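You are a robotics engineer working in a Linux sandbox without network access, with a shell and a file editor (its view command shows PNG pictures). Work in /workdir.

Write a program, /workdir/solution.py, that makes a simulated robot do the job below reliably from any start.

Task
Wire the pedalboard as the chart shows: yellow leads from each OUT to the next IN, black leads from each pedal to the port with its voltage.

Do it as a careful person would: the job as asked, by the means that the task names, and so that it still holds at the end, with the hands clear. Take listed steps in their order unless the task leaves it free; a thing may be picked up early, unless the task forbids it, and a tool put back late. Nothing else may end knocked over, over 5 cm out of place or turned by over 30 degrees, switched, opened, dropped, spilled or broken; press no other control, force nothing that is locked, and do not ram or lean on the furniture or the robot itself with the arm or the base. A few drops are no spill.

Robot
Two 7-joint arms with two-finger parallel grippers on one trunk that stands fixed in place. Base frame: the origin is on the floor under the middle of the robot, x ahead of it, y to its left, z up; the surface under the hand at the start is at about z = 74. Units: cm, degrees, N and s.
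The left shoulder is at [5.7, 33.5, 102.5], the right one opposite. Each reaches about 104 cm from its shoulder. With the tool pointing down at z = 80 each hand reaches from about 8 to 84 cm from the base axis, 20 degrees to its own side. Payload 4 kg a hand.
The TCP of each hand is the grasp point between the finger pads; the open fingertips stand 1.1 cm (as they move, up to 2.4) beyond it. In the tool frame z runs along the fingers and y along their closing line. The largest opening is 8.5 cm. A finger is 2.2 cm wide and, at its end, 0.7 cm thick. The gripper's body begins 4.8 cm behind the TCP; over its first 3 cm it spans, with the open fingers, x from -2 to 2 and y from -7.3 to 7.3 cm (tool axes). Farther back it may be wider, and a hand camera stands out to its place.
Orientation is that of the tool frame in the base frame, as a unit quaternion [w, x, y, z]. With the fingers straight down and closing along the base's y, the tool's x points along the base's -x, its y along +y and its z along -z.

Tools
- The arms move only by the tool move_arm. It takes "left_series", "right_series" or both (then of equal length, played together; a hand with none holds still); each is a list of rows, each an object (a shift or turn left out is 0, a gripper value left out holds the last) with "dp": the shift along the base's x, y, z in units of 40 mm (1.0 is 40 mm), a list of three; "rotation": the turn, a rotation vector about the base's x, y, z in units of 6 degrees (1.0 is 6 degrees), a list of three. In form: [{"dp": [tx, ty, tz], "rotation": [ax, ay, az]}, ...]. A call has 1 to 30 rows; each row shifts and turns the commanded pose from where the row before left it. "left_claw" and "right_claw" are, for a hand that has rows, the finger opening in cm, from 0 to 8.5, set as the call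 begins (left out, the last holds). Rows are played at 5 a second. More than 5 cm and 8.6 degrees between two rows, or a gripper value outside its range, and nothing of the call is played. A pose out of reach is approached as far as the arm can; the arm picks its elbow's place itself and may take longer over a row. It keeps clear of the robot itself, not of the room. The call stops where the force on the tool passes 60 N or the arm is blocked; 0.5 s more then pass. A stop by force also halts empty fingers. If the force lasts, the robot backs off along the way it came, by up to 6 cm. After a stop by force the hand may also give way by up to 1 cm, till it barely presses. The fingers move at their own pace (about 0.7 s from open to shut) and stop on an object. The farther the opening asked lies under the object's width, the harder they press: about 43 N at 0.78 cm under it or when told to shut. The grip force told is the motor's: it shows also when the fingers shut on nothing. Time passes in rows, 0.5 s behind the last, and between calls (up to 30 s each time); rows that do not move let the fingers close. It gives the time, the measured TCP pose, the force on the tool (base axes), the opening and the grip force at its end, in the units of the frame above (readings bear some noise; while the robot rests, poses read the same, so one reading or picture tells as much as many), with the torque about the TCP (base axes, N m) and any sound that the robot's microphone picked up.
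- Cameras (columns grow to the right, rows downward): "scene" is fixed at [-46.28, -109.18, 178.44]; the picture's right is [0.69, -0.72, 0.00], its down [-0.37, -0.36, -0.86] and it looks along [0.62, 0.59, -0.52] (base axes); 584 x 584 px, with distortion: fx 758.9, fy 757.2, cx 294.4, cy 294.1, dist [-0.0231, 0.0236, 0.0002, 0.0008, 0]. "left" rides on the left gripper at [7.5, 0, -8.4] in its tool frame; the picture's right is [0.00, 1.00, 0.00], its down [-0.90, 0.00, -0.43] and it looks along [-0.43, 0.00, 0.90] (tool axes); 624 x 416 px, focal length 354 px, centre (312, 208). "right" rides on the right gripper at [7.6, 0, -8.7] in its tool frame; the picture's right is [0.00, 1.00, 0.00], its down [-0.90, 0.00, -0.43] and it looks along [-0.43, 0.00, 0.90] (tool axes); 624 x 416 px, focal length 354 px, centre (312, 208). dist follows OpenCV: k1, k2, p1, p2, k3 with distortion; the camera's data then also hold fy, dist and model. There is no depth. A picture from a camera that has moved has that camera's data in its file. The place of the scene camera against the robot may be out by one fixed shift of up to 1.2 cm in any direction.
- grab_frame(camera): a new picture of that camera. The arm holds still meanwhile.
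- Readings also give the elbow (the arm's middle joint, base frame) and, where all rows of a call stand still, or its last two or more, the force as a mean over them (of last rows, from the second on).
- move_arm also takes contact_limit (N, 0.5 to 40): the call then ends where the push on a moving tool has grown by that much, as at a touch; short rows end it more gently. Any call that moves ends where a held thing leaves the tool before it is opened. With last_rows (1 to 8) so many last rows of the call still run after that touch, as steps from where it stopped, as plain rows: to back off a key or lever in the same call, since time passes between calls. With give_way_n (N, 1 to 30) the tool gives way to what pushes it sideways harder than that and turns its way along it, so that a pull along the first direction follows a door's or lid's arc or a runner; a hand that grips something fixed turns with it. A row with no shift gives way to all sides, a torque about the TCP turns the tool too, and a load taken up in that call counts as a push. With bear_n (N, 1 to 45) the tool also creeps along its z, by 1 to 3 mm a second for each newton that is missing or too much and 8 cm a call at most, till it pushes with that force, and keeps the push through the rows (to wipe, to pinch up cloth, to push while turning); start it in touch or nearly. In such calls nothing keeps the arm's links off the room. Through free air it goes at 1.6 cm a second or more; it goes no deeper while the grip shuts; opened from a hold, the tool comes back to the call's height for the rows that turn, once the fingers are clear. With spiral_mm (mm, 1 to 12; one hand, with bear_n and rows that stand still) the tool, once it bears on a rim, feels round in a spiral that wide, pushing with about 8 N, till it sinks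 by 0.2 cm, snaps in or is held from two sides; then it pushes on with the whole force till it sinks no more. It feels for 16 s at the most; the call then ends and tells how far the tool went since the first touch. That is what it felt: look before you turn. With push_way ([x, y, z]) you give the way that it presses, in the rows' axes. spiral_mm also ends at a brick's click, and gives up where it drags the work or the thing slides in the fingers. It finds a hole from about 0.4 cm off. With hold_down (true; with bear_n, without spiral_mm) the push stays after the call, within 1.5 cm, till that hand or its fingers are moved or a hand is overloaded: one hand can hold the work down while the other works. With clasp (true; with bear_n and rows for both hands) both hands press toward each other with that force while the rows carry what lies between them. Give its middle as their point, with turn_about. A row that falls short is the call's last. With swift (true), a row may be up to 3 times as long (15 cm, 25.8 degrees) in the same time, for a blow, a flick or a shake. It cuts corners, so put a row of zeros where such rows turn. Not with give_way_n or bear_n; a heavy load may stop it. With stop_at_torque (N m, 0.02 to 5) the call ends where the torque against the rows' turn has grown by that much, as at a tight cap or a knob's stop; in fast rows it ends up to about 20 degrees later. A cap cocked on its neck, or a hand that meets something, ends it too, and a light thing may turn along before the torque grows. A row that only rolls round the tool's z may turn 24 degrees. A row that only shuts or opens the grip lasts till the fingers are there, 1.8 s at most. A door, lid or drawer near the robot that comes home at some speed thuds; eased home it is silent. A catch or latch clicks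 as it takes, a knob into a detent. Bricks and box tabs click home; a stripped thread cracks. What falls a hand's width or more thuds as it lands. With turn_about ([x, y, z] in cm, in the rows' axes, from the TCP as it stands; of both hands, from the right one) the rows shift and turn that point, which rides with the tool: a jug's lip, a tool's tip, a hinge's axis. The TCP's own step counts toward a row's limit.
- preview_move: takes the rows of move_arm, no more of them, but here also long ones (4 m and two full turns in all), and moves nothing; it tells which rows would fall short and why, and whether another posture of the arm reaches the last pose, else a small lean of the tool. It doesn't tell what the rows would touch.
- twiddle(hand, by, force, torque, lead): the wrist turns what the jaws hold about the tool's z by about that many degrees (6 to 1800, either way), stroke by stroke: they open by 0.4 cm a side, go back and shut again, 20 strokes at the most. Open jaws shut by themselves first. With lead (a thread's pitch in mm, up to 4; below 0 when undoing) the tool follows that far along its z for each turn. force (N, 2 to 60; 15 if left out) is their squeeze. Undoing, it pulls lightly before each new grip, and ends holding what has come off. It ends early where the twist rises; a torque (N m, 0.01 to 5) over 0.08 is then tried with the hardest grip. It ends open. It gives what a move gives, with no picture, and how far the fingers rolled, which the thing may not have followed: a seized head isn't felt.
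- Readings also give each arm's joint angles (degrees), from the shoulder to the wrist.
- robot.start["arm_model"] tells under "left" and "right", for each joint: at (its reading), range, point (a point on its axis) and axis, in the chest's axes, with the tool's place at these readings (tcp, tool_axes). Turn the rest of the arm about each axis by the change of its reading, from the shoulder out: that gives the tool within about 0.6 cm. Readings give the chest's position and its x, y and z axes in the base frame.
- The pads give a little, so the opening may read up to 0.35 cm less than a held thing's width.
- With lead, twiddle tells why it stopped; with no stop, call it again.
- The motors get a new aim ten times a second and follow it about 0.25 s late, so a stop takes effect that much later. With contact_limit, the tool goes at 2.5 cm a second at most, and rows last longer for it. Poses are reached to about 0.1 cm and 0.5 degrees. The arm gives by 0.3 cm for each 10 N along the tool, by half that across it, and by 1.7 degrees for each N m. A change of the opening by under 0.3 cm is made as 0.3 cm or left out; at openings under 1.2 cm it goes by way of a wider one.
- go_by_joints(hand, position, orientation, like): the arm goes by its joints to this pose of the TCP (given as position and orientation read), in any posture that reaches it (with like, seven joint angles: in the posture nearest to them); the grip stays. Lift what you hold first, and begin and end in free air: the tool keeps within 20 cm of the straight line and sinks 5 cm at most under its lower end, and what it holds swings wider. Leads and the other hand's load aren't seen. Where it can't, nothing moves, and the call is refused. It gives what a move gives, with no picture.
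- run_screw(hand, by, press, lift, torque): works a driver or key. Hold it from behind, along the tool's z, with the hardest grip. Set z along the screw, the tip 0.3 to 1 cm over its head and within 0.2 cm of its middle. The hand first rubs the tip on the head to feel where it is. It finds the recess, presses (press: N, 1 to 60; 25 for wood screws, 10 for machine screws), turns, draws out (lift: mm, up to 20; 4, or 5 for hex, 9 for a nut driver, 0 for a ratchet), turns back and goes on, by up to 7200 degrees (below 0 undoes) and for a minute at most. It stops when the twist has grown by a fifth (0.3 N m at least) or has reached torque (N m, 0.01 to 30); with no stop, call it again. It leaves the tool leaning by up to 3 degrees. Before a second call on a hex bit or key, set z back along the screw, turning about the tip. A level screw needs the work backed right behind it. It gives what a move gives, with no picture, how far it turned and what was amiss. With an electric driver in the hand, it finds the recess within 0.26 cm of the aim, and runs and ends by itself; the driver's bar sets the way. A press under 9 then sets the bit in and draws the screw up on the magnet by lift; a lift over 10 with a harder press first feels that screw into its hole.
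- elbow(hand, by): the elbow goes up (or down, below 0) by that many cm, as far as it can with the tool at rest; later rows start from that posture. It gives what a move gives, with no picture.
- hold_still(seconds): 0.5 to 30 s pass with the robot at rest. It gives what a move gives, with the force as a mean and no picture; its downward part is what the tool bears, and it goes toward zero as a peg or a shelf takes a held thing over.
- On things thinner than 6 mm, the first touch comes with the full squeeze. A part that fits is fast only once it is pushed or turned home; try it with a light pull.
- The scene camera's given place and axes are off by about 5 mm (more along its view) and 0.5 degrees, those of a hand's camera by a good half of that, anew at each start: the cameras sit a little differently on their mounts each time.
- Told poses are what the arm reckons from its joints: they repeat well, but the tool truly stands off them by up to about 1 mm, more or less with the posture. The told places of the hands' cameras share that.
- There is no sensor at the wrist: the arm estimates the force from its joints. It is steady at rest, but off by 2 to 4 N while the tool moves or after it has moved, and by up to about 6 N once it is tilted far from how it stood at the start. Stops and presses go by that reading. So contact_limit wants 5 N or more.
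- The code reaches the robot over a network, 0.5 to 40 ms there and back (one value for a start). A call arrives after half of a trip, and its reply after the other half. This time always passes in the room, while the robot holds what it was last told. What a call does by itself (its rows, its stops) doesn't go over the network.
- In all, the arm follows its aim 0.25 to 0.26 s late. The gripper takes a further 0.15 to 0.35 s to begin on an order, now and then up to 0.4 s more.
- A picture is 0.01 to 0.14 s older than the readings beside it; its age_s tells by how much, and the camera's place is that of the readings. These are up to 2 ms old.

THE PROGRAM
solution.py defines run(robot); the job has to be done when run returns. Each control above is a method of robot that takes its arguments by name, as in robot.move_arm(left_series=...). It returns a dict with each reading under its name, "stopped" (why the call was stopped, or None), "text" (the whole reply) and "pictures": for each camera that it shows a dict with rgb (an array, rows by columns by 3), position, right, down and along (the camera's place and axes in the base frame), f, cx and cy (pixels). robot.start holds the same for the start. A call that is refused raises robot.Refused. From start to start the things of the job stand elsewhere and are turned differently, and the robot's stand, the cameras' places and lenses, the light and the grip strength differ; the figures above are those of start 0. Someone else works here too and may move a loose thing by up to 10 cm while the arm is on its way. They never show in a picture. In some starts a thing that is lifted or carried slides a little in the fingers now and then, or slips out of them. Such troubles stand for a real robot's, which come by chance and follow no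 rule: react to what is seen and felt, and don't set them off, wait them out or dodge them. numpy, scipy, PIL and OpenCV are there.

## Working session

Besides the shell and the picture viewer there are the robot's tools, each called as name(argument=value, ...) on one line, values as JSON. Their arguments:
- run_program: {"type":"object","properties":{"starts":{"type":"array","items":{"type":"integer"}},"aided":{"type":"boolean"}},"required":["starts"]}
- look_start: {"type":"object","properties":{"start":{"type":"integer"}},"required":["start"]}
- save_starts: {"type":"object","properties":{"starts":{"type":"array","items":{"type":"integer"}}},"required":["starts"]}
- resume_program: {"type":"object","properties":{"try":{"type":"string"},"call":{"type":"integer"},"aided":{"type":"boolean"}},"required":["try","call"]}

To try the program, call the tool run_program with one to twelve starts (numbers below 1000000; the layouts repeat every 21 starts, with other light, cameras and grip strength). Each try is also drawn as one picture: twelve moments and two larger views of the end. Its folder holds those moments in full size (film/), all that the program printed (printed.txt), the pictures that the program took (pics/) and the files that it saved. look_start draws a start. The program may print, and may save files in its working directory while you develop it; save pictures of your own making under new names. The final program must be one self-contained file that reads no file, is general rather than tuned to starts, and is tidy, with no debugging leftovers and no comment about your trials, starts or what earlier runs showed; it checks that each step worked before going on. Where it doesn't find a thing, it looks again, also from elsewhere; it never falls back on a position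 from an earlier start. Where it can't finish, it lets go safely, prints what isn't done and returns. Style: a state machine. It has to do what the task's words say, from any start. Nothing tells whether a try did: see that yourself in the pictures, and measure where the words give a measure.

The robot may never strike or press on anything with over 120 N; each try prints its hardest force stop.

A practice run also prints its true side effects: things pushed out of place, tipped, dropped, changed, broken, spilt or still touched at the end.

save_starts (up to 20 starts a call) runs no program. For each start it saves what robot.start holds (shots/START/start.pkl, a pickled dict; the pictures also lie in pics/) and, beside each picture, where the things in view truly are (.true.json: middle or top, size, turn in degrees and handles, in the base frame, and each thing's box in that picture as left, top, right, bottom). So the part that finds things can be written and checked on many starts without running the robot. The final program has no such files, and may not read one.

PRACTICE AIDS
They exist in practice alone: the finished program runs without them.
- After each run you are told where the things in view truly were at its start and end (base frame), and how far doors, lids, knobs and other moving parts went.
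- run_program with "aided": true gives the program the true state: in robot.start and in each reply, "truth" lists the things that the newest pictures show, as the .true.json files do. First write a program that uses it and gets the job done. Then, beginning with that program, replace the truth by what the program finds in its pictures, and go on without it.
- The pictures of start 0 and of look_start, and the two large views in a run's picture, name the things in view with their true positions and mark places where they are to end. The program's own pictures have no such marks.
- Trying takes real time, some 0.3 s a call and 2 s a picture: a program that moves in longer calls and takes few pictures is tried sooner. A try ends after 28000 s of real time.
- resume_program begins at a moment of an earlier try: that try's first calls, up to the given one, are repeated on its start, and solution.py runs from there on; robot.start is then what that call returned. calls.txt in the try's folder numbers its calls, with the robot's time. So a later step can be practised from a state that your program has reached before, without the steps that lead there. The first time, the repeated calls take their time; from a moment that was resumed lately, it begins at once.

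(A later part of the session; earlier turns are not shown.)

```bash
cd /workdir; cat src/e_leads.py
```

```text
# ---------------------------------------------------------------- the leads

BODY, RELIEF = 3.1, 1.0             # lengths of a plug's body and of the sleeve behind it


@dataclass(frozen=True)
class Kind:
    """A kind of lead."""
    name: str
    tip: float                      # length of the metal tip
    radius: float
    sleeve_radius: float
    cable_radius: float
    cable_length: float


PATCH = Kind("yellow", 3.0, 0.7, 0.48, 0.27, 28.5)
POWER = Kind("black", 0.9, 0.55, 0.38, 0.175, 32.8)
KINDS = (PATCH, POWER)


@dataclass(frozen=True, eq=False)
class Piece:
    """A short straight piece of a lead's cable; match tells how well it was seen."""
    kind: Kind
    middle: np.ndarray
    yaw: float
    pitch: float = 0.0
    match: float = 1.0
    socket: Socket = None           # the one that it is in

    EXTENT = (-1.6, 1.6)            # how far along it pictures are compared

    @property
    def radius(self):
        return self.kind.cable_radius

    @property
    def cylinders(self):
        """Radius, back and front of each coloured part."""
        return [(self.radius, -9.0, 9.0)]

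    @cached_property
    def axis(self):
        return heading(self.yaw, self.pitch)

    def at(self, ahead):
        return self.middle + np.multiply.outer(ahead, self.axis)

    def surroundings(self, step):
        """Distances along and across it at which pictures are compared."""
        width = self.radius + 0.6
        return [values.ravel() for values in np.meshgrid(np.arange(*self.EXTENT, step),
                                                         np.linspace(-width, width, round(2 * width / step) + 1))]

    def render(self, eye, rays, blur):
        """How much of each ray from an eye it covers."""
        offset, slope = eye - self.middle, rays @ self.axis
        sine = np.sqrt(np.maximum(1 - slope ** 2, 1e-4))
        aside = np.abs(rays @ np.cross(self.axis, offset)) / sine
        along = (offset @ self.axis - (rays @ offset) * slope) / sine ** 2
        depth = -np.inf
        for radius, back, front in self.cylinders:
            bulge = np.sqrt(np.maximum(radius ** 2 - aside ** 2, 1e-4)) * np.abs(slope)
            depth = np.maximum(depth, np.minimum(radius - aside, np.minimum(front - along, along - back) * sine + bulge))
        return 0.5 + 0.5 * np.tanh(depth / blur)


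@dataclass(frozen=True, eq=False)
class Plug(Piece):
    """A plug, by the middle of its body."""

    EXTENT = (-3.3, 2.7)

    @classmethod
    def seated(cls, kind, socket, short=0.0, yaw=0.0):
        """A plug in a socket, so far short of home; one that is barely in droops."""
        pitch = np.interp(short, [1.2, 1.6, 1.9], [0.0, 1.5, 5.0])
        return cls(kind, socket.mouth - (BODY / 2 + short) * heading(yaw, pitch), yaw, pitch, socket=socket)

    @property
    def radius(self):
        return self.kind.radius

    @property
    def cylinders(self):
        return [(self.radius, -BODY / 2, BODY / 2), (self.kind.sleeve_radius - 0.04, -BODY / 2 - RELIEF / 2, 0.0),
                (self.kind.sleeve_radius - 0.11, -BODY / 2 - RELIEF, 0.0), (self.kind.cable_radius, -9.0, 0.0)]

    @property
    def tip(self):
        return self.at(BODY / 2 + self.kind.tip)

    @property
    def rear(self):
        return self.at(-BODY / 2 - RELIEF)


@dataclass(eq=False)
class Lead:
    """A cable's course, in steps of 1 cm from its first plug to its second; an unseen plug has no match."""
    kind: Kind
    plugs: list
    course: np.ndarray

    @property
    def sockets(self):
        return {plug.socket for plug in self.plugs} - {None}

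    @cached_property
    def beads(self):
        """Balls that make up the lead: rows of u, v, h and radius."""
        kind, cable = self.kind, np.vstack([self.course, (self.course[1:] + self.course[:-1]) / 2])
        parts = [(cable, kind.cable_radius)]
        for plug in self.plugs:
            parts += [(plug.at(np.linspace(-1.3, 1.3, 6)), kind.radius), (plug.at(np.array([-2.0])), kind.sleeve_radius),
                      (np.linspace(plug.at(1.8), plug.tip, 5), 0.3)]
        return np.vstack([np.insert(points, 3, radius, axis=1) for points, radius in parts])

    def far_plug(self, plug):
        return self.plugs[plug is self.plugs[0]]

    def outer_plug(self, side):
        """The plug that lies farther left (side above 0) or right."""
        return max(self.plugs, key=lambda plug: side * plug.middle[1])

    def pieces(self, plug):
        """What a hand might take to move a plug: pairs of a piece and how far it is behind that plug."""
        course = self.course if plug is self.plugs[0] else self.course[::-1]
        pieces = [(Piece(self.kind, course[step], bearing(course[step - 1] - course[step + 1])), step + BODY / 2 + RELIEF)
                  for step in range(2, len(course) - 2, 2)]
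        far = self.far_plug(plug)
        return pieces + [(end, gap(end.middle, plug.middle)) for end in (plug, far) if end.match and not end.socket]


# ---------------------------------------------------------------- seeing the leads

BLIND_COST, OVERHANG_COST = 0.8, 0.35       # for a cm of cable that a picture can't show, or that is off the table
KINK_COST = 8.0


def likeness(model, seen, weight, across):
    """How well what is seen (last axis) correlates with a model; something along one flank is partly forgiven."""
    best = 0.0
    for flank, price in ((0.0, 0.0), (1.0, 0.07), (-1.0, 0.07)):
        share = weight * ((across * flank <= 0) | (model > 0.5))
        share = share / (share.sum(-1, keepdims=True) + 1e-6)
        a, b = (values - (share * values).sum(-1, keepdims=True) for values in (model, seen))
        spread = np.sqrt((share * a * a).sum(-1) * ((share * b * b).sum(-1) + 0.002) + 1e-9)
        best = np.maximum(best, (share * a * b).sum(-1) / spread - price)
    return best * ((weight * model).sum(-1) > 0.65 * model.sum())


class TopView:
    """A picture laid flat on the table, with maps of how much each spot looks like each kind of lead."""
    HEIGHT = 0.4

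    def __init__(self, picture, board, middle, half_size, cell=0.1):
        self.picture, self.cell = picture, cell
        self.corner = np.array([middle[0] - half_size[0], middle[1] - half_size[1], self.HEIGHT])
        self.points = grid(self.corner, cell * INWARD, cell * LEFTWARD, *(int(2 * half / cell) for half in half_size))
        rgb = picture.sample(picture.rgb, self.points) + 1.0
        hidden = np.zeros(rgb.shape[:2], np.uint8)
        for low, high in board.boxes:
            corners = self.flatten(np.array(list(itertools.product(*zip(low, high)))))
            cv2.fillConvexPoly(hidden, cv2.convexHull(self.cells(corners).round().astype(np.int32)), 1)
        valid = picture.shows(self.points) & (board.margin(self.points) > 0.3) & (hidden == 0)
        bare = np.where(valid[..., None], rgb, np.median(rgb[valid], axis=0) if valid.any() else 1.0)
        bare = cv2.resize(bare, None, fx=cell / 0.4, fy=cell / 0.4, interpolation=cv2.INTER_AREA)
        bare = cv2.medianBlur(np.clip(bare, 1, 255).astype(np.uint8), 15).astype(np.float32)
        red, _, blue = np.moveaxis(rgb / cv2.resize(cv2.blur(bare, (5, 5)), rgb.shape[1::-1]), -1, 0)
        self.valid = valid.astype(np.float32)
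        self.blind_cost = np.where(board.margin(self.points) > 0.3, BLIND_COST, OVERHANG_COST)
        self.maps = {PATCH: np.clip((red - blue) / np.maximum(red, 0.55) / 0.7, 0, 1) * self.valid,
                     POWER: np.clip((0.9 - np.maximum(red, blue)) / 0.6, 0, 1) * self.valid}

    def flatten(self, points, height=HEIGHT):
        """Where the camera's rays through points reach a height."""
        eye = self.picture.eye
        return eye + (points - eye) * (eye[2] - np.asarray(height))[..., None] / np.maximum(eye[2] - points[..., 2:], 1.0)

    def cells(self, points):
        return ((points[..., :2] - self.corner[:2]) / self.cell)[..., ::-1]

    def read(self, image, points, outside=0.0):
        """A map's values at flat points, given in rows and columns."""
        return cv2.remap(image, self.cells(points).astype(np.float32), None, cv2.INTER_LINEAR,
                         borderMode=cv2.BORDER_CONSTANT, borderValue=outside)

    def search(self, guess, alongs, asides, turns):
        """The best match of a piece among its shifts and turns, taken to lie on the table."""
        along, across = guess.surroundings(0.2)
        model = replace(guess, middle=np.zeros(3), yaw=0.0, pitch=0.0).render(
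            100 * UP, unit(np.stack([along, across, np.full_like(along, -100)], -1)), 0.15)
        ahead, aside, yaws = (values.ravel() for values in np.meshgrid(alongs, asides, guess.yaw + np.asarray(turns)))
        forward, sideways = heading(yaws), heading(yaws + 90.0)
        middles = self.flatten(guess.middle) + ahead[:, None] * forward + aside[:, None] * sideways
        points = middles[:, None] + along[:, None] * forward[:, None] + across[:, None] * sideways[:, None]
        match = likeness(model, self.read(self.maps[guess.kind], points), self.read(self.valid, points), across)
        best = np.argmax(match - 0.01 * (ahead ** 2 + aside ** 2))
        return replace(guess, middle=self.flatten(middles[best], guess.radius), yaw=yaws[best], pitch=0.0, match=match[best])

    def plugs(self, kind):
        """What looks like loose plugs of a kind, best first."""
        thick = cv2.GaussianBlur(self.maps[kind], (0, 0), 0.4 / self.cell)
        peaks = (thick > 0.5) & (thick == cv2.dilate(thick, np.ones((int(1.2 / self.cell) | 1,) * 2, np.uint8)))
        found, kept = [], []
        for spot in self.points[peaks][np.argsort(-thick[peaks])[:40]]:
            if not any(gap(spot, self.flatten(plug.middle)) < 1.6 and plug.match > 0.92 for plug in found):
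                plug = self.search(Plug(kind, spot, 0.0), np.arange(-1.2, 1.3, 0.4), (-0.3, 0.0, 0.3), range(-180, 180, 10))
                if plug.match > 0.6:
                    found.append(fit_piece(plug, [self], lying=True))
        for plug in sorted(found, key=lambda plug: -plug.match):
            if plug.match > 0.7 and not any(overlap(plug, better) for better in kept):
                kept.append(plug)
        return kept

    def trace(self, plug):
        """Smooth ways along the cable from a plug: for each cm the places, bearings, costs and parents, best first."""
        kind = plug.kind
        sight = np.maximum(self.maps[kind] / (0.7 if kind is PATCH else 0.55), 0.6 * self.maps[KINDS[kind is PATCH]])
        miss = np.where(self.valid, 3.0 * (1 - np.minimum(sight, 1)) ** 2, self.blind_cost).astype(np.float32)
        turns, asides = np.arange(-30.0, 31.0, 6.0), np.array([0.0, 0.2, -0.2, 0.4, -0.4, 0.6, -0.6])
        places = self.flatten(plug.rear) + asides[:, None] * heading(plug.yaw + 90.0)
        steps = [(places, np.full(7, plug.yaw + 180.0), (asides / 0.4) ** 2, None)]
        for _ in range(int(kind.cable_length) + 8):
            places, bearings, costs, _ = steps[-1]
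            bearings = bearings[:, None] + turns
            ahead = heading(bearings)
            costs = costs[:, None] + (turns / 22.0) ** 2 + sum(
                self.read(miss, places[:, None] + share * ahead, BLIND_COST) for share in (0.5, 1.0)) / 2
            places, bearings, costs = (places[:, None] + ahead).reshape(-1, 3), bearings.ravel(), costs.ravel()
            order = np.argsort(costs)
            cells = np.floor(np.column_stack([places[order, :2] / 0.25, bearings[order] / 12.0])) @ [1e6, 1e3, 1.0]
            best = order[np.sort(np.unique(cells, return_index=True)[1])[:400]]
            steps.append((places[best], bearings[best], costs[best], best // len(turns)))
        return steps

    def course(self, steps, step, index, plugs):
        """The traced way that ends at a step's state, raised where it runs up to seated plugs."""
        points = []
        for places, _, _, parents in steps[step::-1]:
            points.append(places[index])
            index = index if parents is None else parents[index]
        flat, radius = np.array(points[::-1]), plugs[0].kind.cable_radius
        rise = np.zeros(step + 1)
        for plug, away in zip(plugs, (np.arange(step + 1.0), np.arange(step, -1.0, -1))):
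            rise = np.maximum(rise, bool(plug.socket) * np.cos(np.minimum(away, 16.0) * np.pi / 32) ** 2)
        course = self.flatten(flat, radius + rise * (SOCKET_H - radius))
        if len(plugs) == 2 and all(plug.socket for plug in plugs):      # a loop stands out from its plugs and sags
            for _ in range(3):
                course = self.flatten(flat, np.maximum(SOCKET_H - ((course[:, 0] + BODY + RELIEF) / 7.4) ** 2, radius))
        return course


def overlap(a, b):
    """Whether two plugs are the same thing seen twice."""
    return gap(a.at(np.array([-1.0, 0.0, 1.0]))[:, None], b.at(np.array([-1.0, 0.0, 1.0]))).min() < 0.8


def fit_piece(guess, views, lying=False):
    """The piece's pose that best explains the views; a lying piece is taken to be flat on the table."""
    if lying:
        guess = replace(guess, middle=views[0].flatten(guess.middle, guess.radius), pitch=0.0)
    along, across = guess.surroundings(1.2 * views[0].cell)
    around = guess.at(along) + across[:, None] * heading(guess.yaw + 90.0)
    patches = [(view, unit(around - view.picture.eye), view.read(view.maps[guess.kind], view.flatten(around)[None])[0],
                view.read(view.valid, view.flatten(around)[None])[0]) for view in views]

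    def pose(values):
        rise, pitch = (0.0, 0.0) if lying else values[4:]
        return replace(guess, middle=guess.middle + [values[1], values[2], rise], yaw=guess.yaw + 10 * values[3],
                       pitch=guess.pitch + 10 * pitch)

    def misfit(values):
        piece = pose(values)
        return np.concatenate([*(((1 + values[0]) * piece.render(view.picture.eye, rays, 1.4 * view.cell) - seen) * weight
                                 for view, rays, seen, weight in patches), 0.1 * values])

    fitted = pose(least_squares(misfit, np.zeros(4 if lying else 6), loss="cauchy", f_scale=0.3, max_nfev=12).x)
    return replace(fitted, match=min(likeness(fitted.render(view.picture.eye, rays, 1.4 * view.cell), seen, weight, across)
                                     for view, rays, seen, weight in patches))


def plug_in(view, kind, socket):
    """How well a view shows a plug's rear end before a socket, and how far short of home that plug is."""
    points = grid(socket.mouth + 1.3 * LEFTWARD, -0.1 * INWARD, -0.1 * LEFTWARD, 80, 27)
    seen, shown = (view.read(image, view.flatten(points)) for image in (view.maps[kind], view.valid))
    points, seen = points[shown > 0.99], seen[shown > 0.99]
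    rays, fits = unit(points - view.picture.eye), [(0.0, 0.0)]
    for short, yaw in itertools.product(np.arange(-0.3, kind.tip, 0.1), np.arange(-6.0, 6.1, 1.5)):
        plug = Plug.seated(kind, socket, short, yaw)
        near = np.abs(points[:, 0] - plug.at(-BODY / 2)[0]) < 1.5
        if near.sum() > 400:
            fits.append((likeness(plug.render(view.picture.eye, rays[near], 0.08), seen[near], np.ones(near.sum()),
                                  points[near, 1] - socket.v), short))
    return max(fits)


def slide_of(plug, picture):
    """How far ahead of its expected place a held plug is, by the front rim of its body; 0 if that doesn't show."""
    ahead, around = np.arange(-1.4, 1.41, 0.04), np.linspace(-0.8, 0.8, 15)
    back = np.outer(np.cos(around), heading(plug.yaw, plug.pitch + 90.0)) + np.outer(np.sin(around), heading(plug.yaw + 90.0))
    colours = picture.sample(picture.rgb, plug.at(BODY / 2 - 0.1 + ahead)[:, None] + plug.radius * back).mean(1) + 8.0
    strength = colours[:, :2].min(1) / colours[:, 2] if plug.kind is PATCH else 1.0 / colours.max(1)
    fall = np.convolve(np.log(strength), [-1, -1, -1, 0, 1, 1, 1], "valid") / 3
    rim = np.argmax(fall * np.exp(-ahead[3:-3] ** 2 / 2))
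    return ahead[3 + rim] if fall[rim] > 0.25 else 0.0


def triangulate(views, pieces):
    """A piece that was found flat in each of two views, at the height where both agree."""
    heights = np.arange(pieces[0].radius, 7.0, 0.1)
    first, second = (view.flatten(piece.middle, heights) for view, piece in zip(views, pieces))
    best = np.abs((first - second) @ heading(pieces[1].yaw + 90.0)).argmin()
    return replace(pieces[1], middle=second[best])


def join(view, steps, start, end):
    """The cheapest traced way from one plug to another: its cost, and the lead."""
    seated = bool(start.socket) + bool(end.socket)
    length, spread = start.kind.cable_length + 1.5 * seated, 1.2 + seated
    goal, best = view.flatten(end.rear), (np.inf, 0, 0)
    for step in range(int(length - 3 * spread), len(steps)):
        places, bearings, costs, _ = steps[step]
        offset = goal - places
        ahead = np.clip(offset @ end.axis, -0.5, 0.5)
        total = (costs + (gap(offset, ahead[:, None] * end.axis) / (0.5 if end.socket else 0.35)) ** 2
                 + (wrap(bearings - end.yaw) / 25.0) ** 2 + ((step + ahead - length) / spread) ** 2)
        best = min(best, (total.min(), step, total.argmin()))
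    return best[0], Lead(start.kind, [start, end], view.course(steps, *best[1:], [start, end]))


def bridge(plugs, views, traces):
    """The cheapest way to join two plugs' traces across a kink that neither can follow: its cost, and the lead."""
    (first, first_cost), (second, second_cost) = (
        (np.array([places[0] for places, *_ in steps]), np.array([costs[0] for _, _, costs, _ in steps])) for steps in traces)
    missing = plugs[0].kind.cable_length - np.add.outer(np.arange(len(first)), np.arange(len(second)))
    leap = gap(first[:, None], second)
    total = np.where((missing > leap - 1.0) & (leap < 6.0), first_cost[:, None] + second_cost + KINK_COST + np.abs(missing), np.inf)
    a, b = (view.course(steps, step, 0, [plug])
            for plug, view, steps, step in zip(plugs, views, traces, np.unravel_index(total.argmin(), total.shape)))
    between = np.linspace(a[-1], b[-1], int(gap(a[-1], b[-1])) + 2)[1:-1]
    return total.min(), Lead(plugs[0].kind, list(plugs), np.vstack([a, between, b[::-1]]))


def find_leads(views, kind, seated, partners):
    """The leads of a kind; seated lists its plugs that are in sockets, partners the sockets meant to share a lead."""
    sightings = [(plug.match - 0.004 * gap(plug.middle, view.picture.eye), plug)
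                 for view in views for plug in view.plugs(kind)]
    plugs = list(seated)
    for _, plug in sorted(sightings, key=lambda sighting: -sighting[0]):
        if len(plugs) < 9 and not any(overlap(plug, known) for known in plugs):
            plugs.append(plug)
    traces = {(plug, view): view.trace(plug) for plug in plugs for view in views if view.picture.shows(plug.rear)}

    def worth(plug):
        return 100.0 if plug.socket else 20.0 + 80.0 * (plug.match - 0.9)

    options = []
    for a, b in itertools.combinations(plugs, 2):
        ways = [join(view, traces[start, view], start, end)
                for view in views for start, end in ((a, b), (b, a)) if (start, view) in traces]
        nearest = [min((view for view in views if (plug, view) in traces), default=None,
                       key=lambda view: gap(view.picture.eye, plug.middle)) for plug in (a, b)]
        if None not in nearest:
            ways.append(bridge((a, b), nearest, [traces[pair] for pair in zip((a, b), nearest)]))
        if ways:
            cost, lead = min(ways, key=lambda way: way[0])
            options.append((cost - worth(a) - worth(b) - 12.0 * ({a.socket, b.socket} in partners), lead))
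    for (plug, view), steps in traces.items():
        step = int(kind.cable_length)
        course = view.course(steps, step, 0, [plug])
        yaw = bearing(course[-1] - course[-3])
        unseen = Plug(kind, course[-1] + (RELIEF + BODY / 2) * heading(yaw), yaw, match=0.0)
        options.append((steps[step][2][0] + 6.0 - worth(plug), Lead(kind, [plug, unseen], course)))
    options = [option for option in options if option[0] < 0]
    best_cost, best = 0.0, []
    for chosen in itertools.chain.from_iterable(itertools.combinations(options, count) for count in (1, 2, 3)):
        used = [plug for _, lead in chosen for plug in lead.plugs]
        cost = sum(cost for cost, _ in chosen)
        if cost < best_cost and len(set(used)) == len(used):
            best_cost, best = cost, [lead for _, lead in chosen]
    return best
```

```bash
cd /workdir; sed -n 1,260p src/f_plan.py
```

```text
# ---------------------------------------------------------------- holding and carrying

FINGERTIP, FINGER_HALF_WIDTH = 2.38, 1.1    # beyond the TCP with the fingers nearly shut; across their closing line
TABLE_GAP = 0.08                    # left under the fingertips
BITE = 0.65                         # the most that the fingertips reach past a piece's axis
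SAG = 0.1                           # a lifted piece hangs so much lower in the fingers
CARRY_H, LAY_H = 6.5, 1.5
STANDOFF = 1.0                      # between a socket and the tip that is about to enter it


def hand_gap(pose, opening, points):
    """How far points are from the hand and its camera."""
    local = (points - pose.place) @ pose.axes
    x, y, z = np.abs(local[:, 0]), np.abs(local[:, 1]), local[:, 2]
    half = opening / 2
    thickness = np.interp(z, [-7.8, -6.6, -2.0, -1.4], [3.75, 2.0, 2.0, FINGER_HALF_WIDTH])
    width = np.interp(z, [-10.0, -8.4, -6.6, -2.7, -1.4, FINGERTIP],
                      [3.75, 5.0, 6.3 + 0.12 * opening, half + 3.1, half + 1.4, half + 0.8])
    outside = np.linalg.norm(np.maximum([x - thickness, y - width, z - FINGERTIP], 0.0), axis=0)
    return np.minimum(outside, np.linalg.norm(local - CAMERA_PLACE, axis=1) - 3.2)


@dataclass(frozen=True, eq=False)
class Hold:
    """How a hand takes a piece: tilt is the hand's when the piece is level; a half turn puts the camera ahead of it."""
    hand: str
    piece: Piece
    tilt: float
    turn: float = 0.0
    roll: float = 0.0
    slide: float = 0.0              # how far the piece has slid ahead in the fingers

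    @property
    def opening(self):
        return max(2 * self.piece.radius + 0.9, 1.4)

    @cached_property
    def lean(self):
        pitch = -self.piece.pitch if self.turn else self.piece.pitch
        return Pose(np.zeros(3), self.piece.yaw + self.turn, self.tilt + pitch, self.roll)

    @cached_property
    def bite(self):
        """How far the fingertips' middle can get past the piece's axis."""
        _, tilt, roll = np.abs(np.sin(np.radians(self.lean.angles)))
        lowest = FINGER_HALF_WIDTH * tilt + (self.opening / 2 + 0.75) * roll
        return min(self.piece.middle[2] - lowest - TABLE_GAP, BITE)

    @cached_property
    def pose(self):
        nip = self.piece.at(-0.15) + self.bite * replace(self.lean, tilt=0.0).axes[:, 2]
        return self.lean.shifted(nip - FINGERTIP * self.lean.axes[:, 2])

    def backed_off(self, distance):
        return self.pose.shifted(distance * (0.2 * UP - 0.8 * self.pose.axes[:, 2]))

    def riding(self, point, pose):
        """Where a point of the piece is with the hand at a pose."""
        offset = point + self.slide * self.piece.axis - SAG * UP - self.pose.place
        return pose.place + pose.axes @ (offset @ self.pose.axes)

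    def held(self, pose):
        """The piece with the hand at a pose."""
        axis = self.riding(self.piece.at(1.0), pose) - self.riding(self.piece.middle, pose)
        return replace(self.piece, middle=self.riding(self.piece.middle, pose), yaw=bearing(axis),
                       pitch=math.degrees(math.asin(axis[2])))

    def placing(self, point, place, lean):
        """The hand's pose, turned like lean, that has a point of the piece at a place."""
        return lean.shifted(place - self.riding(point, lean))

    def carrying(self, middle, yaw):
        """The hand's pose that has the piece level at a place."""
        return self.placing(self.piece.middle, middle, Pose(np.zeros(3), yaw + self.turn, self.tilt))


@dataclass(frozen=True, eq=False)
class Move:
    """A piece taken and carried through stations (place, yaw): into a socket, or to be laid down at the last."""
    hold: Hold
    stations: list
    socket: Socket = None

    def holding(self, **changes):
        return replace(self, hold=replace(self.hold, **changes))

    def looks(self, arms):
        """Two poses from which the hand sees the piece, the first from the side."""
        pose = self.hold.pose
        side = np.sign((arms.shoulder(self.hold.hand) - pose.place) @ pose.axes[:, 1]) * pose.axes[:, 1]
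        return [self.hold.backed_off(13.0).shifted(7.0 * side), self.hold.backed_off(7.0)]

    def route(self):
        """The hand's poses from the lift on."""
        lift = self.hold.pose.shifted(max(CARRY_H - self.hold.piece.middle[2], 0.0) * UP)
        return [lift] * (not self.hold.piece.socket) + [self.hold.carrying(*station) for station in self.stations]

    def plugged(self, depth):
        """The hand's pose with the plug's tip so deep in the socket."""
        return self.hold.carrying(self.socket.mouth + (depth - self.hold.piece.kind.tip - BODY / 2) * INWARD, 0.0)

    def laid_down(self):
        return self.hold.carrying(lifted(self.stations[-1][0], LAY_H), self.stations[-1][1])


def trail(lead, tail, *places):
    """Where a lead's far end comes to lie when its other end is drawn straight from place to place."""
    length = max(gap(*(plug.middle for plug in lead.plugs)), lead.kind.cable_length + 3.0)
    for start, goal in zip(places, places[1:]):
        for share in np.linspace(0.1, 1.0, 10):
            way = lifted(start + share * (goal - start) - tail, 0.0)
            tail = tail + np.maximum(gap(way, 0.0) - length, 0.0)[..., None] * unit(way)
    return tail


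# ---------------------------------------------------------------- planning

@dataclass(frozen=True)
class Link:
    """Two sockets that one lead is to join."""
    kind: Kind
    left: Socket
    right: Socket

    def __str__(self):
        return f"{self.kind.name} lead between {self.left} and {self.right}"

    @property
    def sockets(self):
        return {self.left, self.right}

    @property
    def middle(self):
        return (self.left.v + self.right.v) / 2

    @property
    def span(self):
        return self.left.v - self.right.v

    @property
    def half_width(self):
        """Of the part of the table that its loop will cover."""
        return max(self.span / 2 + 1.5, 5.5)

    def covers(self, lead):
        """Whether its loop would come to lie over a lead."""
        depth = BODY + RELIEF + min(2 * self.kind.cable_length / math.pi - self.span / 2, 13.0) + 1.5
        return bool(((lead.beads[:, 0] > -depth) & (np.abs(lead.beads[:, 1] - self.middle) < self.half_width)).any())


def list_links(sockets, chain):
    """The links in working order: the widest patch link, then from left to right, so that no loop traps a lead."""
    ends = [(PATCH, sockets[a, "OUT"], sockets[b, "IN"]) for a, b in zip(chain, chain[1:])]
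    ends += [(POWER, sockets[pedal, "power"], sockets[SUPPLY, sockets[pedal, "power"].label]) for pedal in PEDALS]
    links = [Link(kind, *sorted(pair, key=lambda socket: -socket.v)) for kind, *pair in ends]
    first = max(links, key=lambda link: link.span * (link.kind is PATCH))
    return sorted(links, key=lambda link: (link is not first, -link.middle))


SEAT_TILTS = {12.0: 0.0, 20.0: 1.5, 6.0: 2.0, 28.0: 6.0}        # with their costs: a leaning hand has a shallow bite
RELAY_LEANS = ([(tilt, 0.0) for tilt in (0.0, 12.0, -12.0, 24.0, -24.0, -34.0, -44.0)]
               + [(0.0, roll) for roll in (10.0, -10.0, 17.0, -17.0)])
MOST_ROLL = {PATCH: 17.0, POWER: 10.0}      # with more, the upper finger misses the plug
RELAY_COST = 10.0                   # of a move that seats nothing
DRAG_COST, UNPLUG_COST = 10.0, 40.0
TIDY_LIMIT = 75.0                   # no more is spent on getting a lead out of the way
MIRED = 8.0                         # a plug whose place costs more than this is better dragged out
MOST_PUSH = 5.0                     # a lead that is pushed farther along itself bows out
NEAR_END = 9.0                      # a plug follows a piece of cable that is held so near to it
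BEST_LANE = {PATCH: -9.0, POWER: -14.0}     # a stiff lead swings outward when its plug is turned to a socket


class Planner:
    """Proposes moves for the leads as they were last seen; costs are in rough units of trouble."""

    def __init__(self, arms, board, leads, made, setbacks):
        self.arms, self.board, self.leads, self.made, self.setbacks = arms, board, leads, made, setbacks

    def moves(self, links, tidy):
        """Moves that bring on the first of the open links, best first; with tidy, other leads make way first."""
        link, shares = links[0], self.share_out(links)
        begun = link in shares and shares[link].sockets
        for kind in (POWER, PATCH) if tidy else ():
            options = []
            for later, lead in shares.items():
                if later is not link and lead.kind is kind and not lead.sockets:
                    shift, limit = self.way_out(lead, links[:links.index(later)])
                    if shift < -20.0 or (shift and link.covers(lead) and (begun or shift < 0)):
                        options += self.parkings(lead, np.sign(shift), limit)
            yield from self.ranked(options, 5, limit=TIDY_LIMIT)
        if link in shares:
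            lead = shares[link]
            plug, socket, side = self.next_plug(lead, link)
            yield from self.ranked([*self.seatings(lead, plug, socket, side), *self.stagings(lead, plug, socket, side),
                                    *self.clearings(lead, plug), *self.drags(lead, plug)], 20)

    def ranked(self, options, count, limit=np.inf):
        """The cheapest few moves that keep clear of the boxes and within reach."""
        moves = (move for cost, move in sorted(options, key=lambda option: option[0]) if cost < limit)
        return itertools.islice(filter(self.is_clear, moves), count)

    def path(self, move):
        end = move.plugged(move.hold.piece.kind.tip) if move.socket else move.laid_down()
        return [*move.looks(self.arms), move.hold.pose, *move.route(), end]

    def is_clear(self, move, path=None, margin=0.3):
        path = path or self.path(move)
        poses = (a.toward(b, share) for a, b in zip(path, path[1:]) for share in (0.0, 0.25, 0.5, 0.75, 1.0))
        return all(self.arms.within_reach(move.hold.hand, pose)
                   and hand_gap(pose, move.hold.opening, self.board.skin).min() > margin for pose in poses)

    def share_out(self, links):
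        """Which lead is to make each link: the one that is in it, else so that the leads move least."""
        shares = {link: lead for link in links for lead in self.leads if lead.sockets & link.sockets}

        def effort(link, lead):
            order = links.index(link)
            shift, _ = self.way_out(lead, links[:order])
            distance = link.middle - lead.course[:, 1].mean()
            cramped = self.cramping(lead.outer_plug(shift or distance).middle)
            return abs(shift) + RELAY_COST * bool(shift) + 0.005 * distance ** 2 + (6.0 - order) * cramped

        for kind in KINDS:
            free = [lead for lead in self.leads if lead.kind is kind and not lead.sockets]
            wanting = [link for link in links if link.kind is kind and link not in shares][:len(free)]
            shares.update(zip(wanting, min(itertools.permutations(free, len(wanting)),
                                           key=lambda order: sum(map(effort, wanting, order)))))
        return shares

    def way_out(self, lead, links):
        """How far left a lead must go to be out from under the loops of some links, and past which v."""
        if not any(link.covers(lead) for link in links):
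            return 0.0, None
        left = max(link.middle + link.half_width for link in links)
        right = min(link.middle - link.half_width for link in links)
        length, along = gap(*(plug.tip for plug in lead.plugs)), lead.beads[:, 1]
        ways = [(left - along.min(), left)] * bool(left + length < self.board.left + 1.0)
        ways += [(right - along.max(), right)] * bool(right - length > self.board.right - 1.0)
        return min(ways, key=lambda way: abs(way[0]), default=(0.0, None))

    def next_plug(self, lead, link):
        """The plug to seat next, its socket and the side that this is on; a first plug pulls its lead along."""
        sockets = {1.0: link.left, -1.0: link.right}
        if lead.sockets:
            side = 1.0 if link.right in lead.sockets else -1.0
            return next(plug for plug in lead.plugs if not plug.socket), sockets[side], side
        side = math.copysign(1.0, link.middle - lead.course[:, 1].mean())
        head, tail = lead.outer_plug(side).middle, lead.outer_plug(-side).middle
        if gap(tail, sockets[side].mouth) < lead.kind.cable_length + 6.0 and self.mire(lead, tail) > max(self.mire(lead, head), MIRED):
            side = -side
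        return lead.outer_plug(side), sockets[side], side

    def others(self, lead, seated=(False, True)):
        """The beads of the other leads, or of just the loose or the seated ones."""
        return np.vstack([[99.0, 0.0, 0.0, 0.0],
                          *(own.beads for own in self.leads if own is not lead and bool(own.sockets) in seated)])

    def trouble(self, hold, lead, socket=None):
```

```bash
cd /workdir; sed -n 260,480p src/f_plan.py
```

```text
    def trouble(self, hold, lead, socket=None):
        """The cost of a hold: endless if it can't be taken, high if other cables are in the fingers' way."""
        if (not self.arms.within_reach(hold.hand, hold.pose) or self.board.margin(hold.piece.middle) < 0.8
                or hand_gap(hold.pose, hold.opening, self.board.skin).min() < 0.4):
            return np.inf
        beads = self.others(lead)
        if not isinstance(hold.piece, Plug) and gap(beads[:, :3], hold.piece.middle).min() < 0.6:
            return np.inf
        room = np.min([hand_gap(pose, hold.opening, beads[:, :3])
                       for pose in (hold.pose, hold.backed_off(2.0), hold.backed_off(4.0))], axis=0) - beads[:, 3]
        if ((room < 0.0) & (beads[:, 2] > 3.0) & (beads[:, 3] > 0.5)).any():        # a seated plug does not give way
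            return np.inf
        room = (room - np.interp(beads[:, 2], [2.9, 3.4], [0.0, 0.8])).min()       # the fingers' links can catch a high cable
        cost = np.interp(room, [-0.15, 0.1, 0.6], [40.0, 6.0, 0.0]) + np.interp(abs(hold.pose.yaw), [100, 170], [0, 6])
        for failed in self.setbacks:
            alike = (failed.hold.hand, failed.hold.tilt) == (hold.hand, hold.tilt)
            cost += (6.0 + 2.0 * alike) * (gap(failed.hold.piece.middle, hold.piece.middle) < 2.5)
            cost += 2.0 * (alike and socket is not None and failed.socket == socket)
        return cost

    def mire(self, lead, places):
        """The cost of a plug's lying at places: in or by loops, where it can't be seen, or where moves have failed."""
        loops = self.others(lead, seated=[True])
        lack = np.interp(loops[:, 2], [0.5, 2.9, 4.1], [2.4, 3.2, 4.8]) - gap(places[..., None, :], loops[:, :3])
        unseen = sum(20.0 * (gap(places, plug.middle) < 7.0) for plug in lead.plugs if not plug.match)
        failed = sum(5.0 * (gap(places, move.hold.piece.middle) < 3.0) for move in self.setbacks)
        inside = ((loops[:, 2] > 1.5) & (loops[:, 0] < places[..., :1]) & (np.abs(loops[:, 1] - places[..., 1:2]) < 0.5)).any(-1)
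        return 10.0 * (np.maximum(lack.max(-1), 0.0) + inside) + unseen + failed

    def cramping(self, places):
        """How much room a hand lacks between the boxes and plugs that lie at places."""
        to_boxes = np.minimum(self.board.clearance(lifted(places, 6.5)), self.board.clearance(lifted(places, 14.0)) - 1.5)
        return np.maximum(6.5 - to_boxes, 0.0)

    def crowding(self, lead, heads, tails):
        """The cost of laying a lead straight from each head to each tail."""
        beads, shares = self.others(lead), np.linspace(-0.05, 1.05, 23)
        points = heads[:, None] + shares[:, None] * (tails - heads)[:, None]
        room, nearest = cKDTree(beads[:, :2]).query(points[..., :2])
        weight = np.interp(shares, [0.05, 0.1, 0.9, 0.95], [4.0, 0.3, 0.3, 2.0])
        weight = np.where(beads[nearest, 3] > 0.5, 1.0 + 1.5 * weight, weight)
        cost = (weight * np.maximum(1.0 - room / 3.5, 0.0) ** 2).sum(1)
        for ends, weight in ((heads, 2.0), (tails, 1.0)):
            cost += weight * (self.cramping(ends) + 2.0 * np.maximum(4.0 - self.board.margin(ends), 0.0))
        return cost

    def sweeping(self, lead, start, tail, heads, tails):
        """The cost of shoving other loose leads aside when a lead swings from one line to others."""
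        beads, sides = self.others(lead, seated=[False]), []
        for a, b in ((start[None], tail[None]), (heads, tails)):
            share = (beads[:, 1] - a[:, 1:2]) / (b[:, 1:2] - a[:, 1:2] + 1e-6)
            sides.append(np.sign(beads[:, 0] - a[:, :1] - share * (b[:, :1] - a[:, :1])) * (np.abs(share - 0.5) < 0.5))
        return 0.15 * (sides[0] * sides[1] < 0).sum(1)

    def lanes(self):
        return np.arange(self.board.front + 3.0, -6.0, 1.5)

    def strain(self, hand, tilt, socket):
        """The cost of working at a socket with a hand at a tilt; the arm needs reach to spare for rocking a plug."""
        slack = self.arms.slack(hand, socket.mouth + 2.0 * (UP - INWARD), heading(0.0, tilt - 90.0))
        return SEAT_TILTS[tilt] + np.interp(slack, [1.5, 2.5, 4.5], [20.0, 3.0, 0.0])

    def in_socket(self, socket, pull_out):
        """Ways to push a plug home that is part way in, or else to pull it out and lay it down."""
        for plug in (plug for lead in self.leads for plug in lead.plugs if plug.socket == socket):
            for hand, tilt in itertools.product(HANDS, SEAT_TILTS):
                hold, cost = Hold(hand, plug, tilt), self.strain(hand, tilt, socket)
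                if self.arms.within_reach(hand, hold.pose):
                    further, move = self.withdrawal(hold, socket) if pull_out else (0.0, Move(hold, [], socket))
                    yield cost + 0.2 * further, move

    def withdrawal(self, hold, socket):
        """The cost and the move of taking a held plug back from a socket, to a good place for another try."""
        lead, plug = min(((lead, plug) for lead in self.leads for plug in lead.plugs if lead.kind is hold.piece.kind),
                         key=lambda pair: gap(pair[1].middle, hold.piece.middle))
        stations = self.approach(lead.kind, socket)[::-1]
        start, far = stations[-1][0], lead.far_plug(plug)
        if not far.socket:
            far = replace(far, middle=trail(lead, far.middle, plug.middle, start))
        options = [(200.0, Move(hold, stations + [(start - 6.0 * INWARD, 0.0)]))]
        for side in [math.copysign(1.0, socket.v - far.middle[1])] if far.socket else (1.0, -1.0):
            spots, run, yaws, _, costs = self.spots(lead, start, far, side)
            costs = costs + np.minimum(self.staging_cost(lead, socket, side, spots, yaws), RELAY_COST)
            costs[self.arms.slack(hold.hand, lifted(spots, 3.0), heading(yaws, hold.tilt - 90.0)) < 2.5] = np.inf
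            options += [(costs[best], Move(hold, stations + [(spots[best] - run[best], yaws[best]), (spots[best], yaws[best])]))
                        for best in np.argsort(costs)[:20]]
        return next(((cost, move) for cost, move in sorted(options, key=lambda option: option[0])
                     if self.is_clear(move, [*move.route()[-3:], move.laid_down()])), options[0])

    @staticmethod
    def approach(kind, socket):
        """The last stations before a socket."""
        ready = socket.mouth - (BODY / 2 + kind.tip + STANDOFF) * INWARD
        return [(lifted(ready, CARRY_H), 0.0), (ready, 0.0)]

    def seatings(self, lead, plug, socket, side):
        """Ways to carry a plug straight into its socket."""
        if not plug.match:
            return
        start, yaw = lifted(plug.middle, CARRY_H), wrap(plug.yaw, 90.0 * side)
        way, approach, routes = side * (socket.v - start[1]), self.approach(lead.kind, socket), []
        if lead.sockets or way < 8.0:
            routes.append((0.0, [(np.array([-9.5, (start[1] + socket.v) / 2, CARRY_H]), yaw / 2)] + approach))
        else:
            for lane in self.lanes():
                stations = [(np.array([lane, v, CARRY_H]), 90.0 * side)
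                            for v in (start[1] + side * min(way - 7.0, 10.0), socket.v - side * 7.0)] + approach
                tail = trail(lead, lead.far_plug(plug).middle, start, *(place for place, _ in stations[:3]))
                head = np.array([-12.0, socket.v, 0.0])
                hemmed = max(4.0 - gap(self.others(lead)[:, :3], tail).min(), 0.0)
                routes.append((0.3 * self.crowding(lead, head[None], tail[None])[0] + 2.0 * hemmed
                               + 0.2 * abs(lane - BEST_LANE[lead.kind]), stations))
        least = min(cost for cost, _ in routes)
        for hand, tilt in itertools.product(HANDS, SEAT_TILTS):
            hold = Hold(hand, replace(plug, yaw=yaw), tilt)
            trouble = self.trouble(hold, lead, socket) + self.strain(hand, tilt, socket)
            for cost, stations in routes:
                yield trouble + min(cost - least, 5.0), Move(hold, stations, socket)

    def staging_cost(self, lead, socket, side, spots, yaws):
        """How ill plugs that lie at spots are placed for one hand to take them and seat them."""
        reached = np.zeros(len(spots), bool)
        for hand, tilt in itertools.product(HANDS, list(SEAT_TILTS)[:2]):
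            if self.strain(hand, tilt, socket) < 4.0:
                reached |= self.arms.slack(hand, lifted(spots, 2.5), heading(yaws, tilt - 90.0)) > 4.0
        past = side * (spots[:, 1] - socket.v)
        return ~reached * (10.0 + 0.5 * np.abs(past)) + 0.5 * np.maximum(past, 0.0) * (not lead.sockets)

    def stagings(self, lead, plug, socket, side):
        """Ways to lay a plug where one hand can take it and seat it."""
        return self.relays(lead, plug, side, lambda spots, yaws, _: self.staging_cost(lead, socket, side, spots, yaws))

    def parkings(self, lead, side, limit):
        """Ways to pull a lead by its outer end to one side, till all of it is past a v."""
        def shortfall(spots, _, tails):
            under = side * (limit - tails[:, 1]) + BODY / 2 + lead.kind.tip + 1.5
            return 3.0 * np.maximum(under, 0.0) + 0.2 * (np.abs(tails[:, 0] - BEST_LANE[lead.kind])
                                                         + np.abs(spots[:, 0] - BEST_LANE[lead.kind]))

        return self.relays(lead, lead.outer_plug(side), side, shortfall)

    def clearings(self, lead, plug):
        """Ways to shift the loose leads that lie against another's plug."""
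        def shortfall(spots, _, tails):
            lines = spots[:, None] + np.linspace(-0.1, 1.1, 25)[:, None] * (tails - spots)[:, None]
            to_ends = np.minimum(*(gap(spots, end.middle) for end in loose.plugs))
            return 4.0 * np.maximum(4.5 - gap(lines, plug.middle).min(1), 0.0) + 0.3 * to_ends

        for loose in self.leads:
            if loose is not lead and not loose.sockets and gap(loose.beads[:, :3], plug.middle).min() < 3.0:
                for side in (1.0, -1.0):
                    yield from self.relays(loose, loose.outer_plug(side), side, shortfall)

    def drags(self, lead, plug):
        """Ways to drag a plug that is hard to get at by its lead's other plug, which may have to leave its socket."""
        def shortfall(spots, _, tails):
            neck = tails + NEAR_END * unit(lifted(spots - tails, 0.0))
            return np.where(gap(tails, plug.middle) > 2.5, DRAG_COST + 4.0 * self.cramping(neck), np.inf)

        far = lead.far_plug(plug)
        if far.socket:
            return [(UNPLUG_COST + cost, move) for cost, move in self.in_socket(far.socket, pull_out=True)]
        return self.relays(lead, far, math.copysign(1.0, far.middle[1] - plug.middle[1]), shortfall)

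    def spots(self, lead, start, far, side):
        """Places to lay a plug that is at start: each with the last straight run to it, its yaw, tail and cost."""
        along = np.arange(self.board.right + 3.0, self.board.left - 2.0, 1.5)
        spots = np.stack(np.meshgrid(self.lanes(), along, CARRY_H), -1).reshape(-1, 3)
        shifts = spots - start
        run = np.maximum(np.abs(shifts[:, 1:2]) - 12.0, 0.0) * np.sign(shifts[:, 1:2]) * LEFTWARD
        if far.socket:
            tails = np.tile([-10.0, far.socket.v + 3.0 * side, 0.0], (len(spots), 1))
            slack = lead.kind.cable_length - gap(spots, tails)
            costs = np.where((slack > 4.5) & (slack < 14.0), 0.5 * slack - 2.0, np.inf)
        else:
            turning = trail(lead, far.middle, start, spots - run)
            tails, push = trail(lead, turning, spots - run, spots), gap(start, far.middle) - gap(spots, far.middle)
            costs = (np.where(push < MOST_PUSH, 0.6 * np.maximum(push, 0.0), np.inf) + self.mire(lead, tails)
                     + self.sweeping(lead, start, far.middle, spots - run, turning))
        yaws = wrap(bearing(spots - tails), 90.0 * side)
        costs = costs + self.crowding(lead, spots, tails) + 1.5 * self.mire(lead, spots) + 0.05 * gap(spots, start)
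        return spots, run, yaws, tails, np.where(np.abs(yaws - 90.0 * side) < 60.0, costs, np.inf)

    def relays(self, lead, plug, side, shortfall):
        """Ways to lay a plug down elsewhere, held by itself or its cable; shortfall rates the places."""
        start = lifted(plug.middle, CARRY_H)
        spots, run, yaws, tails, costs = self.spots(lead, start, lead.far_plug(plug), side)
        costs = costs + RELAY_COST + shortfall(spots, yaws, tails)
        for piece, behind in lead.pieces(plug):
            flipped = behind > 0 and isinstance(piece, Plug)
            piece = replace(piece, yaw=wrap(piece.yaw, 90.0 * side * (-1 if flipped else 1)))
            if behind < NEAR_END:
                facing, places = yaws, spots - behind * heading(yaws)
                follows = not behind or lead.kind is PATCH or (places - piece.middle) @ piece.axis < 0.6 * MOST_PUSH
            elif lead.kind is POWER or lead.sockets:        # only a stiff, loose lead shifts as a whole
                continue
            else:
                facing, places = np.full(len(spots), piece.yaw), piece.middle + lifted(spots - start, CARRY_H - piece.middle[2])
                follows = (gap(spots, start) < 9.0) & (np.abs((spots - start) @ piece.axis) < MOST_PUSH)
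            safe = np.minimum(self.board.margin(places), self.board.margin(spots)) > (4.5 if behind else 0.0)
            rated = np.where(follows & safe & (gap(places, piece.middle) > 3.0), costs + self.staleness(lead, places), np.inf)
            most_roll = MOST_ROLL[lead.kind] * isinstance(piece, Plug)
            for hand, half_turn, (tilt, roll) in itertools.product(HANDS, (0.0, 180.0), RELAY_LEANS):
                hold = Hold(hand, piece, tilt, -math.copysign(half_turn, piece.yaw), roll)
                trouble = self.trouble(hold, lead) if abs(roll) <= most_roll and rated.min() < np.inf else np.inf
                if trouble < np.inf:
                    reached = self.arms.slack(hand, lifted(places, 3.0), heading(facing + hold.turn, tilt - 90.0)) > 2.5
                    best = np.where(reached, rated, np.inf).argmin()
                    stations = [(places[best] - run[best], facing[best]), (places[best], facing[best])]
                    awkward = (0.06 * abs(tilt) + 0.025 * roll ** 2) * (1 + bool(behind)) + bool(half_turn) + 0.5 * behind
                    yield (rated[best] if reached[best] else np.inf) + trouble + awkward, Move(hold, stations)

    def staleness(self, lead, places):
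        """The cost of laying something down again where the last few moves did, which gets nowhere."""
        return sum(6.0 * (gap(places, move.stations[-1][0]) < 4.5) for move in self.made[-8:]
                   if not move.socket and move.hold.piece.kind is lead.kind)
```

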